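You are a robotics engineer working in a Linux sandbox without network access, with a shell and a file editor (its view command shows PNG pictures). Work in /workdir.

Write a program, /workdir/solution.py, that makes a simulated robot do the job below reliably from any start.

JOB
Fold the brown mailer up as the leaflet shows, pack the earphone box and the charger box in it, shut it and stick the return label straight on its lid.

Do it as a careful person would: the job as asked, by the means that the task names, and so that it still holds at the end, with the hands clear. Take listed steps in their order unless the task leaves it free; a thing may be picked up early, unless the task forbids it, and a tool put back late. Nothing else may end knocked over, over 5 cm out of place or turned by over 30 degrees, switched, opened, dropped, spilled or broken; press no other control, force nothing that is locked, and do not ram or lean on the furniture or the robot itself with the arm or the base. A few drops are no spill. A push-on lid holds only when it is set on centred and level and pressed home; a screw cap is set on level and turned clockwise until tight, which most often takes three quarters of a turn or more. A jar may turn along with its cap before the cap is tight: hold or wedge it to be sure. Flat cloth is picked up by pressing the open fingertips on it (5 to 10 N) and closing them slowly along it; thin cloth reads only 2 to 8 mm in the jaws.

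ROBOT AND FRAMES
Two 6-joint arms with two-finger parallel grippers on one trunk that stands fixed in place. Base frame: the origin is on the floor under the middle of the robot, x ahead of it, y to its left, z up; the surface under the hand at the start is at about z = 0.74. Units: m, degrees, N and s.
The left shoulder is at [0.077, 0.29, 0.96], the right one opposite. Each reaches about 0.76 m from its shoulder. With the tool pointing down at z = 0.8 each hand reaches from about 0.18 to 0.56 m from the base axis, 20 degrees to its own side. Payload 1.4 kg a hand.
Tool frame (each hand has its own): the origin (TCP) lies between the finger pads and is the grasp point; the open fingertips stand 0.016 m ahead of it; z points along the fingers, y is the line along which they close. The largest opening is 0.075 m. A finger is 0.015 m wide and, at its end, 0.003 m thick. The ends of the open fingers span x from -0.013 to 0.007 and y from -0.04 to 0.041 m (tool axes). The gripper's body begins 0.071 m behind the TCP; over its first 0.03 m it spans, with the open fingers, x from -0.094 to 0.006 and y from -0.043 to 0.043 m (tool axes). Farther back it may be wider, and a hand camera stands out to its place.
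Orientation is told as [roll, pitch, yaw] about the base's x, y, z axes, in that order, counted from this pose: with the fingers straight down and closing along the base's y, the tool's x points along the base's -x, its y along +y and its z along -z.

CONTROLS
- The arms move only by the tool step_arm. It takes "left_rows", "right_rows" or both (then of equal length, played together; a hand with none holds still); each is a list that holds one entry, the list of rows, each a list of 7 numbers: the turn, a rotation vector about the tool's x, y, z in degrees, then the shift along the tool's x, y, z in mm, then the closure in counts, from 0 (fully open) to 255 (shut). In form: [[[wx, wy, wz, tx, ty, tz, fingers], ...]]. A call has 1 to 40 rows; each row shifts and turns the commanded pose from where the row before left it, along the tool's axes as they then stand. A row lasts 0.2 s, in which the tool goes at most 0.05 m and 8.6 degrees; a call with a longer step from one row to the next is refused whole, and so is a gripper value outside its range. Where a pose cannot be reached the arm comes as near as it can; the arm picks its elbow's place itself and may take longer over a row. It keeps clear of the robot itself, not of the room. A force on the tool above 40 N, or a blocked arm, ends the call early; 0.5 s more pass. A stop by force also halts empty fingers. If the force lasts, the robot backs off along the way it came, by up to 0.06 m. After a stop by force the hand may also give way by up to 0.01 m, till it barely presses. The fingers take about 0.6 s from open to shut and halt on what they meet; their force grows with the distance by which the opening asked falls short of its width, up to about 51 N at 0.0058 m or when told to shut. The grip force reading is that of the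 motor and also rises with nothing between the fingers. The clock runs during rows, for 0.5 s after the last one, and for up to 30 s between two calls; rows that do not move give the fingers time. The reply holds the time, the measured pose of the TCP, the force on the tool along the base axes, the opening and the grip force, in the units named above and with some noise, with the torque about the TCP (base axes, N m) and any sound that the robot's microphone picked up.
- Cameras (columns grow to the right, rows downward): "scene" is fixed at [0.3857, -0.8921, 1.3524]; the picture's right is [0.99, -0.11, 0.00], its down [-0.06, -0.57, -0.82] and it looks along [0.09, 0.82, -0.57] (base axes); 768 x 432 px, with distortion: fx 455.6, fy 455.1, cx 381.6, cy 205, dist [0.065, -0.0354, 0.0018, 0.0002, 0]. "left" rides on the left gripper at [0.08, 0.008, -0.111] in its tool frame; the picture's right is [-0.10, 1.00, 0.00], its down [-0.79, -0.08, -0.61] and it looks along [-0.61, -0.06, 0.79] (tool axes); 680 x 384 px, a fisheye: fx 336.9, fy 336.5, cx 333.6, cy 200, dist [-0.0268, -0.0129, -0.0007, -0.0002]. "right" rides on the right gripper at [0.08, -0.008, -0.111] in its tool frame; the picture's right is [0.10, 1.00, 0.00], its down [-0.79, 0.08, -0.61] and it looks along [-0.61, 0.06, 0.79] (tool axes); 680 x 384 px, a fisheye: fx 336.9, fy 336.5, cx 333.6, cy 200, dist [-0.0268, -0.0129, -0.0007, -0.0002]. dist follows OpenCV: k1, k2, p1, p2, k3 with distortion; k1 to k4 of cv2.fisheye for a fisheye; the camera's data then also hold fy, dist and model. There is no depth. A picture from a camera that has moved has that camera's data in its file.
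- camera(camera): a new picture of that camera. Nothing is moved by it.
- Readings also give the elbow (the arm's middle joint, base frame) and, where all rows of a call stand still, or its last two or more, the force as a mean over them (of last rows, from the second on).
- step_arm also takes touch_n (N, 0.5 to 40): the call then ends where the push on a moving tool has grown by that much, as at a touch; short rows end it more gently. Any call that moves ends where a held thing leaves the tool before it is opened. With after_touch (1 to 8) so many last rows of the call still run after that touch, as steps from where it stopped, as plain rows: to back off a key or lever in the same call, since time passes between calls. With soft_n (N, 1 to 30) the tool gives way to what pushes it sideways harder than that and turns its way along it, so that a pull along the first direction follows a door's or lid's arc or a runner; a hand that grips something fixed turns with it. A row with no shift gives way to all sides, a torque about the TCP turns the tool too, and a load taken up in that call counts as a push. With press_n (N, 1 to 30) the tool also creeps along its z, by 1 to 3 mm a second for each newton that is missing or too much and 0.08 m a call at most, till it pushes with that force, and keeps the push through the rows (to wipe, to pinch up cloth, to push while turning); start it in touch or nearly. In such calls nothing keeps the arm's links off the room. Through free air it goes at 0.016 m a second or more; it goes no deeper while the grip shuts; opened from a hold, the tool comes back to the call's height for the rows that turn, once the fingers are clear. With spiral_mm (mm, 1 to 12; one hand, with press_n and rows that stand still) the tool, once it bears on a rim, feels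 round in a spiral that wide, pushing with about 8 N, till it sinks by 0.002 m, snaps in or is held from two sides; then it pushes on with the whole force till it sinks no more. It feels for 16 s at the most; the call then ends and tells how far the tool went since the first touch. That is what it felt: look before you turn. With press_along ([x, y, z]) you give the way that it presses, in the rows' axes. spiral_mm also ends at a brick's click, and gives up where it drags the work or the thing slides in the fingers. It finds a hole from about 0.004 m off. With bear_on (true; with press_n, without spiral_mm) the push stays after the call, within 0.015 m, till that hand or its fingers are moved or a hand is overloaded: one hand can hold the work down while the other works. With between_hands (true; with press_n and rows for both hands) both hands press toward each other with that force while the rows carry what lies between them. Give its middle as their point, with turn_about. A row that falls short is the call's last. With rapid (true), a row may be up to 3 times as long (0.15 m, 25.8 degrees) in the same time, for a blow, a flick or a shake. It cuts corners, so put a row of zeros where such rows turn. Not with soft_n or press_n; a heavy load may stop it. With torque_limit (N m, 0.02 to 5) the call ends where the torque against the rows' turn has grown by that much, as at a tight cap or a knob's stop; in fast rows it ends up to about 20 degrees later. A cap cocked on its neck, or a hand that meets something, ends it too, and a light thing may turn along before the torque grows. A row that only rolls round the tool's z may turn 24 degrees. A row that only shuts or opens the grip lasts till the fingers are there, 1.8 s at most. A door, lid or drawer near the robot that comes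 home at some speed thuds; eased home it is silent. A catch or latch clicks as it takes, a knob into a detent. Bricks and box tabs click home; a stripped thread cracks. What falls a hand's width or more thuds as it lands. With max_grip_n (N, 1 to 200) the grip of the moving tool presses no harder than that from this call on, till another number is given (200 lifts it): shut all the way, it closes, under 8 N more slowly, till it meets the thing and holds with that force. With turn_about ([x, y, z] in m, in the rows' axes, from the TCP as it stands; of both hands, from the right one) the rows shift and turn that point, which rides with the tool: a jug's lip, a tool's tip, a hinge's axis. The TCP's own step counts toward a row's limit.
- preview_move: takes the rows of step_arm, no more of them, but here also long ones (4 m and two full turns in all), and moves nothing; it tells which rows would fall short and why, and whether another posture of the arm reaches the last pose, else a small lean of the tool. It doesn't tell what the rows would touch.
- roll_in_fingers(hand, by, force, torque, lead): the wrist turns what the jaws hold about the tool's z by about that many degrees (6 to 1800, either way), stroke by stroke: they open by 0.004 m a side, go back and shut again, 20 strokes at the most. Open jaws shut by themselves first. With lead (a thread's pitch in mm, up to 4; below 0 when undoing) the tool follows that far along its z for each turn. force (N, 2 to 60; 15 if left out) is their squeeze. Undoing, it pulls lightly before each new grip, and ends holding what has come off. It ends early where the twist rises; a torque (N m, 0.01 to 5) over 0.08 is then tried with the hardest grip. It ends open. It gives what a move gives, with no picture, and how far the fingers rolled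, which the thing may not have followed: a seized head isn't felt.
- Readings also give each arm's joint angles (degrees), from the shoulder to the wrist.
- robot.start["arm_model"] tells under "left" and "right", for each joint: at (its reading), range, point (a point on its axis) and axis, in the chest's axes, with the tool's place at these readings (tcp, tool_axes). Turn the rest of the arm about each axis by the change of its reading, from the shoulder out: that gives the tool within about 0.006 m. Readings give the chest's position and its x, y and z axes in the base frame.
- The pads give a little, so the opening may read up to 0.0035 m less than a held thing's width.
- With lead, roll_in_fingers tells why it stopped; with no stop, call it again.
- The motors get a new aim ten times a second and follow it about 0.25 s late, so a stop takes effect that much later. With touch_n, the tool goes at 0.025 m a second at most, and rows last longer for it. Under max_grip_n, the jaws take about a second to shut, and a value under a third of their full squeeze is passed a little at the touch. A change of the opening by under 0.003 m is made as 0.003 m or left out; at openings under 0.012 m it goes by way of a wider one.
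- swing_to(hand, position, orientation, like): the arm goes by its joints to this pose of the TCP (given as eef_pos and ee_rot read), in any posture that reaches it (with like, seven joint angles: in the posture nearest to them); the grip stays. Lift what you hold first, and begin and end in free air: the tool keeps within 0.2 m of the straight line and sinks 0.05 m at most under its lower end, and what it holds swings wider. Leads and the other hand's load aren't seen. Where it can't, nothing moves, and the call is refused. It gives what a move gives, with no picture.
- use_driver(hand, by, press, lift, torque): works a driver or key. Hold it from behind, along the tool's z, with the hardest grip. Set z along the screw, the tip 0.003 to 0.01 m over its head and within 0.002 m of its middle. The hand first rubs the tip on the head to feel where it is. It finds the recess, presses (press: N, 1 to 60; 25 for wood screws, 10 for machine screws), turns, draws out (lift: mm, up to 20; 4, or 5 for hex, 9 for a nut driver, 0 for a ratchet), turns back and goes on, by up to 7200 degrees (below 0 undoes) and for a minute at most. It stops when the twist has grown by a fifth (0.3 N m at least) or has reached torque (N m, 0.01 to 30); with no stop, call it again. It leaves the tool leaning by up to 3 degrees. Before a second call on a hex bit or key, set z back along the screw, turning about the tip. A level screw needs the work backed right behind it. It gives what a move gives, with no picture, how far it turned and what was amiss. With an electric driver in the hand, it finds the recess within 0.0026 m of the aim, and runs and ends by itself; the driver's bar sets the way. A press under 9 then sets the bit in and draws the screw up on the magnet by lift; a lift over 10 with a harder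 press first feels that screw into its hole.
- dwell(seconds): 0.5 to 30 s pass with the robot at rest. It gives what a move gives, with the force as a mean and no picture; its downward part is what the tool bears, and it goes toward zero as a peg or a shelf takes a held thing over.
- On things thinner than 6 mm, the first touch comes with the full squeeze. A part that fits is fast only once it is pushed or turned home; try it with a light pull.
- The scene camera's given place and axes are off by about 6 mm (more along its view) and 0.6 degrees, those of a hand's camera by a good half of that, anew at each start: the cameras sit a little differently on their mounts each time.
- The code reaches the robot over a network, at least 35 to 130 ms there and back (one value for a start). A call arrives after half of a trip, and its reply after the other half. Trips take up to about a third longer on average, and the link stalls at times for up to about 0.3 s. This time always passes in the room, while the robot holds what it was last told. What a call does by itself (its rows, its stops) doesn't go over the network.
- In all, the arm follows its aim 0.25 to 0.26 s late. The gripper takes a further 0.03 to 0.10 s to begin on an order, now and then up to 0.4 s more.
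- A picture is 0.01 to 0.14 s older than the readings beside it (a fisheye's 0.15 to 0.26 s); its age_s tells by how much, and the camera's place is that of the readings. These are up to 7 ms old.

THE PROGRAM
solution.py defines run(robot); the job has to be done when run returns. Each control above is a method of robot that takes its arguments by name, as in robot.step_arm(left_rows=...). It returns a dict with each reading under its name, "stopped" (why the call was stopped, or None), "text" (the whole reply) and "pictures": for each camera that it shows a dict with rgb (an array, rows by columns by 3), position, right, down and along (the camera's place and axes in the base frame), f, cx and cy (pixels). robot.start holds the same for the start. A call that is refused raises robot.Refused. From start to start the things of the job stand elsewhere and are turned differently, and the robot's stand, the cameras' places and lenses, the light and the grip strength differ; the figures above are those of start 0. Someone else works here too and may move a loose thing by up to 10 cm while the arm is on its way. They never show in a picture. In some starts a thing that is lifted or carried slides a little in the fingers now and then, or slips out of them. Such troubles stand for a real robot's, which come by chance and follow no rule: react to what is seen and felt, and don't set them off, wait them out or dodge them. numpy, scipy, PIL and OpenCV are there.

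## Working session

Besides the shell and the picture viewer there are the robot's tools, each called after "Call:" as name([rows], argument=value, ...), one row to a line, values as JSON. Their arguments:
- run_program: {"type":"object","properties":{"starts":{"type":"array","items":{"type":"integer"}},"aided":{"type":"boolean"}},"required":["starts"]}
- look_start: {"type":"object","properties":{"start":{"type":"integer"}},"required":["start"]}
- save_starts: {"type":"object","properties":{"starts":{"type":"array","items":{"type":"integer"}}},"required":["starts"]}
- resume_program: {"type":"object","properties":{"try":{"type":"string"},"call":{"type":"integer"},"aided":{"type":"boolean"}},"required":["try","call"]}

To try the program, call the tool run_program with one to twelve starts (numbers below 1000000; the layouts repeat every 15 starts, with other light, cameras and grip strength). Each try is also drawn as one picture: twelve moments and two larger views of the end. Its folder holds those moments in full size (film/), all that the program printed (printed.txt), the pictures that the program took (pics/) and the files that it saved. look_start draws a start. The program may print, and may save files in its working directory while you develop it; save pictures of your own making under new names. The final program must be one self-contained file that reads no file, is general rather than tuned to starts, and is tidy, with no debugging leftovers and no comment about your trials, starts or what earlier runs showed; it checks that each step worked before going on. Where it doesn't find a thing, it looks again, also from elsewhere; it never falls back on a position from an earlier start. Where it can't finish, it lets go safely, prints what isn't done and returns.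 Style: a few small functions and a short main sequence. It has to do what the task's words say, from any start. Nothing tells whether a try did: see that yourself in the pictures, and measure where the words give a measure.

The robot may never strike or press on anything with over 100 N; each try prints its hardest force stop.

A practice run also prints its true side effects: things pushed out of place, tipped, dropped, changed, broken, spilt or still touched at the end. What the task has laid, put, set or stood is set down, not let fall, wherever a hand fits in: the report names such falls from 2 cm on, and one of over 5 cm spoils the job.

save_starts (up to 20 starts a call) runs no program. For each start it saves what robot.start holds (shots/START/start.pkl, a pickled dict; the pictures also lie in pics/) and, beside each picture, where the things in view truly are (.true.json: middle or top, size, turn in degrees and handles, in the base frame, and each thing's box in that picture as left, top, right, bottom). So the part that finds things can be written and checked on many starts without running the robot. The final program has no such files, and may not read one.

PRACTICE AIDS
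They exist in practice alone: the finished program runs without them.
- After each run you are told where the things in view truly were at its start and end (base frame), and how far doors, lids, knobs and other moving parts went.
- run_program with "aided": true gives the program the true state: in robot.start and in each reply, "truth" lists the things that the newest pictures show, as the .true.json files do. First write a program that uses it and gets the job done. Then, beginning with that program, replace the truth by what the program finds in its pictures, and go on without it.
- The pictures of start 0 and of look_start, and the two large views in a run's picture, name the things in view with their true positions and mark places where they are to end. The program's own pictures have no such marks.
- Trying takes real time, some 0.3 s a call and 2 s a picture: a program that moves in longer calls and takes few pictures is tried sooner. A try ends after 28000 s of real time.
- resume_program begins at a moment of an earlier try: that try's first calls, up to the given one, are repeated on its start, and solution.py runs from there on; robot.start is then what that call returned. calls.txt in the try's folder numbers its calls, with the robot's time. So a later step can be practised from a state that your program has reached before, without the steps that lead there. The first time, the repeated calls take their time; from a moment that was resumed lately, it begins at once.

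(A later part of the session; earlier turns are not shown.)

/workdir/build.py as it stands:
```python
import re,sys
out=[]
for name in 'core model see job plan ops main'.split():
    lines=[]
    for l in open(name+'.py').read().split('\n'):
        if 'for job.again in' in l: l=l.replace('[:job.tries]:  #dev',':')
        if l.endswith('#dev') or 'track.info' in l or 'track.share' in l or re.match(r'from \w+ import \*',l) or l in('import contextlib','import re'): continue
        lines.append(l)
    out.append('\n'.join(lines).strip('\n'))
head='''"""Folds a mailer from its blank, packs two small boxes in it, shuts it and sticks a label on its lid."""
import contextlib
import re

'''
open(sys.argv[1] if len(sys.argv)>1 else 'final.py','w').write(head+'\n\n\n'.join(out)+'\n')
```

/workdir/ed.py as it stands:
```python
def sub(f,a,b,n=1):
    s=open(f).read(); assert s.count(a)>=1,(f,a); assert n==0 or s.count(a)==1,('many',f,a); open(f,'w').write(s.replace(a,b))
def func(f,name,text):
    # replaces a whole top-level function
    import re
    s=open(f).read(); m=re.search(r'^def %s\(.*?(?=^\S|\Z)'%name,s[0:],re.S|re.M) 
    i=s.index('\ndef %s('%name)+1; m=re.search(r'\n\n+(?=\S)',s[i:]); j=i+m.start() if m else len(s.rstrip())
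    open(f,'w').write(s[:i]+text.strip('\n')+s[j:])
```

```bash
cd /workdir && grep -n 'DONE stand the back' -A22 runs/085_start1014/log.txt | cut -c1-200; cat e1.py | head -30
```

```text
80:== DONE stand the back wall up (cpu 2) resume at 202 t 304.6
81-  203 best pose [ 390. -220.] -95 cost 1 now 31 room 13 @15 clear 26 support 77 free 105
82-  206 spots [-215.  -10.  190.  -10.] cost 0
83-  209 stroke to [ 390. -220.] -95
84-look 211 r  63 0.70 d [ -4.3 -10.   -0.4] box [ 385. -218.] -92  
85-  212 stroke to [ 390. -220.] -95
86-look 214 r  66 0.73 d [ 0.3  3.5 -0.6] box [ 385. -219.] -94  
87-look 219 l  159 0.68 d [-9.7  5.5  1.5] box [ 382. -210.] -94  
88-look 223 r  138 0.70 d [-7.1 -0.9  0.8] box [ 381. -217.] -94  back 72(?) front 83(?)
89-look 232 r  150 0.71 d [ 3.8  0.7 -0.1] box [ 380. -213.] -94  back 54(?) front 83(?) Rfronte 80(?) Rbacke 81(?)
90-== DONE turn the right ears in (cpu 6) resume at 231 t 371.8
91-look 235 r  186 0.69 d [ 0.9 -0.9 -0.4] box [ 381. -212.] -94  
92-look 241 l  111 0.78 d [2.  0.4 0.8] box [ 379. -214.] -95  back 54(?) front 79(?)
93-look 250 l  137 0.74 d [ 2.8 -1.7  0.5] box [ 382. -218.] -94  back 53(?) front 86(?) Lfronte 80(?) Lbacke 81(?)
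94-== DONE turn the left ears in (cpu 1) resume at 249 t 408.4
95-  252 best pose [ 390. -100.] -90 cost 0 now 39 room 14 @2 clear 22 support 140 free 21
96-  254 spots [-215.  -10.  190.  -10.] cost 0
97-  257 stroke to [ 390. -100.] -90
98-look 259 r  105 0.68 d [-0.3 -7.4  0. ] box [ 395. -118.] -90  
99-  260 stroke to [ 390. -100.] -90
100-look 262 r  111 0.69 d [ 1.4  1.2 -0.3] box [ 391. -101.] -90  
101-look 267 r  127 0.55 d [ 0.9  9.1 -0.5] box [ 381. -101.] -90  back 61(?) front 91(?)
102-look 274 r  344 0.64 d [ 9.2 15.8  2.8] box [367. -91.] -90  back 60(?) front 90(?)
from ed import *
sub('ops.py',"""    job.tell(hand, 'home', 30)  #dev
""","""    job.tell(hand, 'home', 30)  #dev
    home = hand.tip(30)[2] < 74
""")
sub('ops.py',"require(job.angles['lid'] > 85, 'the lid does not stay shut')","require(home and job.angles['lid'] > 78, 'the lid does not stay shut')\n    job.angles['lid'] = 91")
sub('ops.py',"loose={'lid': (90, 80, 65, 50, 35)})","loose={'lid': (91, 72, 54, 36)})")
func('ops.py','on_label','''def on_label(grasp, place, pitch, y, z, down=0, opening=0):
    """The waypoint of a pinch on the label's near end; with an opening, that of the finger on its printed face.

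    The grasp is the hand, the side on which its camera lies, and its slant in the plane of the label."""
    hand, side, slant = grasp
    return hand.at(6 * side, y, z, 90 * side, slant * side, -pitch * side, side * opening / 2, (0, 0, -down), box=place)
''')
func('ops.py','label_grasp','''def label_grasp(job):
    """The grasp and the pitch that best reach both the label and the lid."""
    def cost(option):
        (hand, _, slant), pitch = grasp, _ = option
        taking = np.array([on_label(grasp, job.site.things['label'], pitch, *p)[0] for p in ((-70, 140), (-55, 75), (-29, 75), *PEELING)])
        laying = np.array([on_label(grasp, label_spot(hand), *p)[0] for p in ((45, -20, 185), (45, -30, 78), (-8, -30, 70), (-8, -13, 110))])
        points = spread(taking, hand_points(30))
        clear = np.minimum(job.site.clearance(points, feeder=False), outside(job.box, points, *STANDING[0]))
        return lack(hand.room(taking), 14) + lack(hand.room(laying), 14) + lack(clear.ravel(), 15) + abs(pitch - 55) + slant

    best = min([((hand, side, slant), pitch) for hand in job.hands[::-1] for side in (1, -1) for slant in (0, 12, 24) for pitch in (35, 45, 55, 65)], key=cost)
    job.note('label grasp', best[0][0].side, best[0][1:], best[1], 'cost %.0f' % cost(best) ** .5)  #dev
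    return best
''')
sub('ops.py',"""    hand, spin, pitch = label_grasp(job)
```

```bash
cd /workdir && wc -l core.py model.py see.py job.py plan.py ops.py main.py dev.py build.py && cat core.py
```

```text
   311 core.py
   141 model.py
   148 see.py
   263 job.py
   383 plan.py
   739 ops.py
    55 main.py
   100 dev.py
    15 build.py
  2155 total
import cv2
import numpy as np
from scipy.optimize import least_squares
from scipy.spatial import cKDTree
from scipy.spatial.transform import Rotation

TABLE = 0.74
CARD = 0.003
MM = 0.001
DOWN = np.diag([-1.0, 1.0, -1.0])
FRICTION = np.radians([.25, .68, .55, .35, .42, .36])
STIFFNESS = np.array([80, 80, 80, 10, 10, 10.])
EFFORT = np.array([4, 5, 4, 2, 2, 1.2]) / STIFFNESS
SAG = np.radians([0, .05, .22, .45, .1, .1])
STRAIGHT = np.radians(28)
NATURAL = np.array([[0, -1, 0], [-1, 0, 0], [0, 0, -1.]])
GIVE = .096
OPEN, SHUT = 0, 255


class Failed(Exception):
    pass


class Stopped(Failed):
    pass


class Lost(Failed):
    pass


# ---------------------------------------------------------------- geometry

def turn(vector):
    return cv2.Rodrigues(np.asarray(vector, float))[0]


def turn_of(R):
    return Rotation.from_matrix(R[:3, :3]).as_rotvec()


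def rx(deg):
    return turn([np.radians(deg), 0, 0])


def ry(deg):
    return turn([0, np.radians(deg), 0])


def rz(deg):
    return turn([0, 0, np.radians(deg)])


def pose(R=np.eye(3), p=(0, 0, 0)):
    M = np.eye(4)
    M[:3, :3], M[:3, 3] = R, p
    return M


def hinged(R, point):
    """A turn about a point that is given in mm."""
    return pose(R, (np.eye(3) - R) @ point * MM)


def inv(M):
    return pose(M[:3, :3].T, -M[:3, :3].T @ M[:3, 3])


def apply(M, points):
    return np.asarray(points, float) @ M[:3, :3].T + M[:3, 3]


def nudge(M, six):
    return M @ pose(turn(six[3:]), six[:3])


def blend(A, B, t):
    return pose(turn(turn_of(B @ inv(A)) * t) @ A[:3, :3], A[:3, 3] + (B[:3, 3] - A[:3, 3]) * t)


def unit(v):
    v = np.asarray(v, float)
    return v / np.linalg.norm(v, axis=-1, keepdims=True)


def frame(columns):
    U, _, V = np.linalg.svd(np.array(columns, float).T)
    return U @ V


def heading(M):
    return np.degrees(np.arctan2(M[1, 0], M[0, 0]))


def wrap(deg, period=360):
    return (deg + period / 2) % period - period / 2


# ---------------------------------------------------------------- arms

def hand_points(opening=60):
    """Points on the gripper, its camera and the wrist, in the tool's frame."""
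    finger = [(6, 3, 16), (-6, 3, 16), (6, 7, -2), (-23, 6, -2), (6, 13, -22), (-45, 14, -25), (6, 24, -50), (-72, 10, -40), (-100, 6, -50)]
    rest = [(x, y, -80) for x in (6, -47, -100) for y in (9, 27, 45)] + [(25, 8, -103), (45, 8, -103), (65, 8, -103), (85, 20, -98), (85, 20, -124)]
    rest += [(-44, 30, -150), (-70, 12, -150), (-14, 15, -210), (-74, 15, -210)]
    return MM * np.array([(x, side * y, z) for x, y, z in [(x, y + opening / 2, z) for x, y, z in finger] + rest for side in (-1, 1)])


class Arm:
    """Kinematics of one arm, with the calibration from read to true joint angles."""

    def __init__(self, start, side):
        model, real = start['arm_model'][side], [0, 1, 3, 4, 5, 6]
        chest = np.array(start['chest position'])
        self.side = side
        self.sign = 1 if side == 'left' else -1
        self.q0 = np.radians(model['at'])[real]
        self.range = np.radians(model['range'])[real]
        self.points = np.array(model['point'])[real] + chest
        self.axes = unit(np.array(model['axis'])[real])
        self.tool = pose(frame(model['tool_axes']), model['tcp'] + chest)
        self.offset = np.zeros(6)
        self.grip, self.give, self.unsure = OPEN, GIVE, False
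        self.q = self.q0
        self.read(start)
        self.mount = self.given_mount = inv(self.reading) @ camera_pose(start['pictures'][side])
        self.take_up()

    def chain(self, q):
        M, axes, points = np.eye(4), [], []
        for axis, point, angle in zip(self.axes, self.points, q - self.q0):
            axes.append(M[:3, :3] @ axis)
            points.append(apply(M, point))
            R = turn(axis * angle)
            M = M @ pose(R, point - R @ point)
        return M @ self.tool, np.array(axes), np.array(points)

    def fk(self, q):
        return self.chain(q)[0]

    def ik(self, M, q, bias=0.0, margin=.025):
        """Joint angles near q for the tool pose M, and the error that is left (m); the place counts before the turn."""
        weight = np.array([1, 1, 1, .05, .05, .05])
        low, high = self.range[:, 0] + bias + margin, self.range[:, 1] + bias - margin
        low[2] += STRAIGHT * (margin > 0)
        q = np.clip(q, low, high)
        for _ in range(40):
            F, axes, points = self.chain(q)
            error = np.r_[M[:3, 3] - F[:3, 3], turn_of(M @ inv(F))] * weight
            J = np.vstack([np.cross(axes, F[:3, 3] - points).T, axes.T]) * weight[:, None]
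            for _ in range(2):
                step = np.linalg.solve(J.T @ J + (1e-6 + error @ error) * np.eye(6), J.T @ error)
                J[:, (q <= low) & (step < 0) | (q >= high) & (step > 0)] = 0
            if np.abs(step).max() < 5e-5:
                break
            q = np.clip(q + step * min(1, .5 / np.abs(step).max()), low, high)
        return q, np.linalg.norm(error)

    def bias(self, q):
        """True less read joint angles: the offsets, and the sag under the arm's own weight."""
        F, axes, p = self.chain(q)
        loads = [((p[1] + p[2]) / 2, 14, 2), ((p[2] + p[3]) / 2, 10, 3), (p[4], 4.5, 4), ((2 * p[5] + F[:3, 3]) / 3, 9, 6)]
        torque = sum((np.cross(at - p, [0, 0, -weight]) * axes).sum(1) * (np.arange(6) < n) for at, weight, n in loads)
        return self.offset + SAG * torque

    def read(self, reply):
        R = Rotation.from_euler('xyz', reply[self.side + '_ee_rot'], degrees=True).as_matrix() @ DOWN
        self.reading = pose(R, reply[self.side + '_eef_pos'])
        self.q = self.ik(self.reading, np.radians(reply[self.side + '_joint angles'])[[0, 1, 3, 4, 5, 6]], margin=-.1)[0]
        self.opening = reply[self.side + '_opening']
        self.force = np.array(reply[self.side + '_contact_force'])
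        self.torque = np.array(reply[self.side + '_ft_torque'])

    def take_up(self):
        """Goes on from where the arm stands, after its commanded pose was set to that."""
        self.aim, self.wanted = self.reading, self.q
        self.lead, self.push, self.extra = np.zeros((3, 6))

    def deflection(self, q, wrench, point):
        """How far the joints give under a force and torque at this point of the tool."""
        F, axes, points = self.chain(q)
        return (np.cross(axes, apply(F, point) - points) @ wrench[:3] + axes @ wrench[3:]) / STIFFNESS

    def bent(self, M, push):
        """The pose that has to be commanded for the tool to push like this at the pose M."""
        q = self.ik(M, self.q0)[0]
        return self.fk(q + self.deflection(q, push, (0, 0, .016)))

    def guess_aim(self):
        """Reckons the commanded pose from the motors' load, after a row fell short."""
        self.aim = self.fk(self.q - self.deflection(self.q, np.r_[self.force, self.torque], (0, 0, 0)))

    @property
    def now(self):
        return self.fk(self.q + self.bias(self.q))

    @property
    def goal(self):
        return self.fk(self.wanted + self.bias(self.wanted))

    def room(self, M):
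        """How far (about, in mm) each of these tool poses keeps from the joints' limits, full stretch and the trunk."""
        x, z = M[..., :3, 0], M[..., :3, 2]
        wrist = M[..., :3, 3] - .1663 * z - .044 * x - (*self.points[0, :2], self.points[1, 2])
        way = np.arctan2(wrist[..., 1], wrist[..., 0])
        (x0, x1), (z0, z1) = [(v[..., 0] * np.cos(way) + v[..., 1] * np.sin(way), v[..., 1] * np.cos(way) - v[..., 0] * np.sin(way)) for v in (x, z)]
        tilt = np.arctan2(z0, z[..., 2])
        out, up = np.hypot(wrist[..., 0], wrist[..., 1]) - .02 - .074 * np.sin(tilt), wrist[..., 2] - .074 * np.cos(tilt)
        bend = np.arccos(np.clip((out ** 2 + up ** 2 - .1333) / .1332, -1, 1))
        q2, q3, q5 = np.arctan2(out, up) - np.arctan2(np.sin(bend), 1.047 + np.cos(bend)), bend + .24, np.arccos(-self.sign * z1)
        q = np.stack([-self.sign * way, q2, q3, wrap(tilt - q2 - q3, 2 * np.pi), q5,
                      np.arctan2(-self.sign * x1, (x0 * np.cos(tilt) - x[..., 2] * np.sin(tilt)) * np.sin(q5))], -1) - self.offset
        joints = np.degrees(np.minimum(q - self.range[:, 0], self.range[:, 1] - q)).min(-1)
        ahead, height = (M[..., i, :3] @ hand_points().T + M[..., i, 3:] for i in (0, 2))
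        near = np.array([0, .1, 2.3, .7, 1.57, 0])
        ahead = ahead - max(0, (self.fk(near + self.bias(near)) - self.fk(near))[0, 3])
        trunk = np.maximum(ahead - .178, np.minimum(ahead - .14, height - .87)).min(-1)
        self.parts = q, 2 * (joints - 2), (.511 - np.hypot(out, up)) / MM, trunk / MM  #dev
        return np.minimum(2 * (joints - 2), np.minimum(.511 - np.hypot(out, up), trunk) / MM)

    def advance(self, M, push):
        """The step of the command that takes the tool to the true pose M, pushing with that force.

        Each joint is led by its friction, and the command lies no farther than the arm's give (m) beyond the pose."""
        bias = self.bias(self.wanted)
        q, self.shortfall = self.ik(M, self.wanted + bias, bias)
        q = q - bias
        self.lead = np.clip(self.lead + 4 * (q - self.wanted), -FRICTION, FRICTION)
        load = self.deflection(q, push, (0, 0, .016))
        load *= self.give / max(self.give, np.linalg.norm((self.fk(q + load) - self.fk(q))[:3, 3]))
        aim = self.fk(np.clip(q + self.lead + load + self.extra, self.range[:, 0] + .01, self.range[:, 1] - .01))
        step = inv(self.aim) @ aim
        self.aim, self.wanted, self.push = aim, q, push
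        return step

    def rows(self, step, parts):
        poses = [blend(np.eye(4), step, i / parts) for i in range(parts + 1)]
        steps = [inv(A) @ B for A, B in zip(poses, poses[1:])]
        return [[*np.degrees(turn_of(S)).tolist(), *(S[:3, 3] / MM).tolist(), self.grip] for S in steps]


# ---------------------------------------------------------------- cameras

def camera_pose(picture):
    return pose(frame([picture['right'], picture['down'], picture['along']]), picture['position'])


def project(picture, camera, points):
    x, y, z = apply(inv(camera), np.atleast_2d(points)).T
    k = picture['dist']
    if picture['model'] == 'fisheye':
        r = np.hypot(x, y) + 1e-12
        angle = np.arctan2(r, z)
        a2 = np.minimum(angle, 1.4) ** 2
        scale = angle * (1 + a2 * (k[0] + a2 * (k[1] + a2 * (k[2] + a2 * k[3])))) / r
        x, y = x * scale, y * scale
    else:
        x, y = x / np.maximum(z, 1e-3), y / np.maximum(z, 1e-3)
        r2 = np.minimum(x * x + y * y, 1.5)
        scale = 1 + r2 * (k[0] + r2 * (k[1] + r2 * k[4]))
        x, y = (x * scale + 2 * k[2] * x * y + k[3] * (r2 + 2 * x * x),
                y * scale + 2 * k[3] * x * y + k[2] * (r2 + 2 * y * y))
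    return np.c_[picture['f'] * x + picture['cx'], picture['fy'] * y + picture['cy']]


def rays(picture, camera, pixels):
    K = np.array([[picture['f'], 0, picture['cx']], [0, picture['fy'], picture['cy']], [0, 0, 1]])
    undo = cv2.fisheye.undistortPoints if picture['model'] == 'fisheye' else cv2.undistortPoints
    xy = undo(np.asarray(pixels, float).reshape(-1, 1, 2), K, np.array(picture['dist'], float)).reshape(-1, 2)
    return unit(np.c_[xy, np.ones(len(xy))] @ camera[:3, :3].T)


def on_level(picture, camera, pixels, z):
    v = rays(picture, camera, pixels)
    return camera[:3, 3] + v * ((z - camera[2, 3]) / v[:, 2:])


def sample(image, pixels):
    pixels = pixels.astype(np.float32)
    return cv2.remap(image, pixels[..., 0], pixels[..., 1], cv2.INTER_LINEAR, borderValue=(np.nan,) * 3)


def mount_shift(pictures, arm):
    """How far the hand camera sits from its given place, from where the open fingertips show against a light ground."""
    picture, zoom, tips = pictures[0], 6, []
    greys = np.sort([p['raw'].mean(2, dtype=np.float32) for p in pictures], 0)
    grey = cv2.GaussianBlur(greys[-3:].mean(0), (0, 0), .5)
    for side in (-1, 1):
        u, v = project(picture, arm.given_mount, [.0065, side * .0385, .015])[0].astype(int) - (35, 30)
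        patch = cv2.resize(grey[v:v + 70, u:u + 70], None, fx=zoom, fy=zoom, interpolation=cv2.INTER_CUBIC)
        dark = patch < (np.percentile(patch, 3) + np.median(patch)) / 2
        _, labels, stats, _ = cv2.connectedComponentsWithStats(dark.astype(np.uint8))
        rows, columns = np.nonzero(labels == 1 + stats[1:, 4].argmax())
        top = np.array([columns[rows < rows.min() + 3 * zoom].mean(), rows.min()])
        tips.append((top + .5) / zoom - .5 + (u, v))
    a, b = rays(picture, arm.given_mount, tips)
    depth = np.linalg.lstsq(np.c_[-a, b], [0, .0782, 0], rcond=None)[0]
    return (.0065, 0, .015) - arm.given_mount[:3, 3] - (a * depth[0] + b * depth[1]) / 2


def hidden(picture, arm):
    """The pixels of a hand camera that show its own gripper or lie outside its lens."""
    mask = np.ones(picture['rgb'].shape[:2], np.uint8)
    cv2.circle(mask, (int(picture['cx']), int(picture['cy'])), 355, 0, -1)
    half, outline = arm.opening / 2 / MM, [(6.5, 0, 16), (6.5, 3, 16), (6.5, 27, -50), (-50, 16, -31), (-6, 0, 16), (-100, 0, -50), (6.5, 0, -67)]
    parts = [[(x, side * (half + y), z) for x, y, z in outline] for side in (-1, 1)]
    parts.append([(x, y, z) for x in (-94, 6) for y in (-48, 48) for z in (-60, -80)])
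    for part in parts:
        cv2.fillPoly(mask, [cv2.convexHull(project(picture, arm.mount, np.array(part) * MM).astype(np.int32))], 1)
    return cv2.dilate(mask, np.ones((7, 7))) > 0
```

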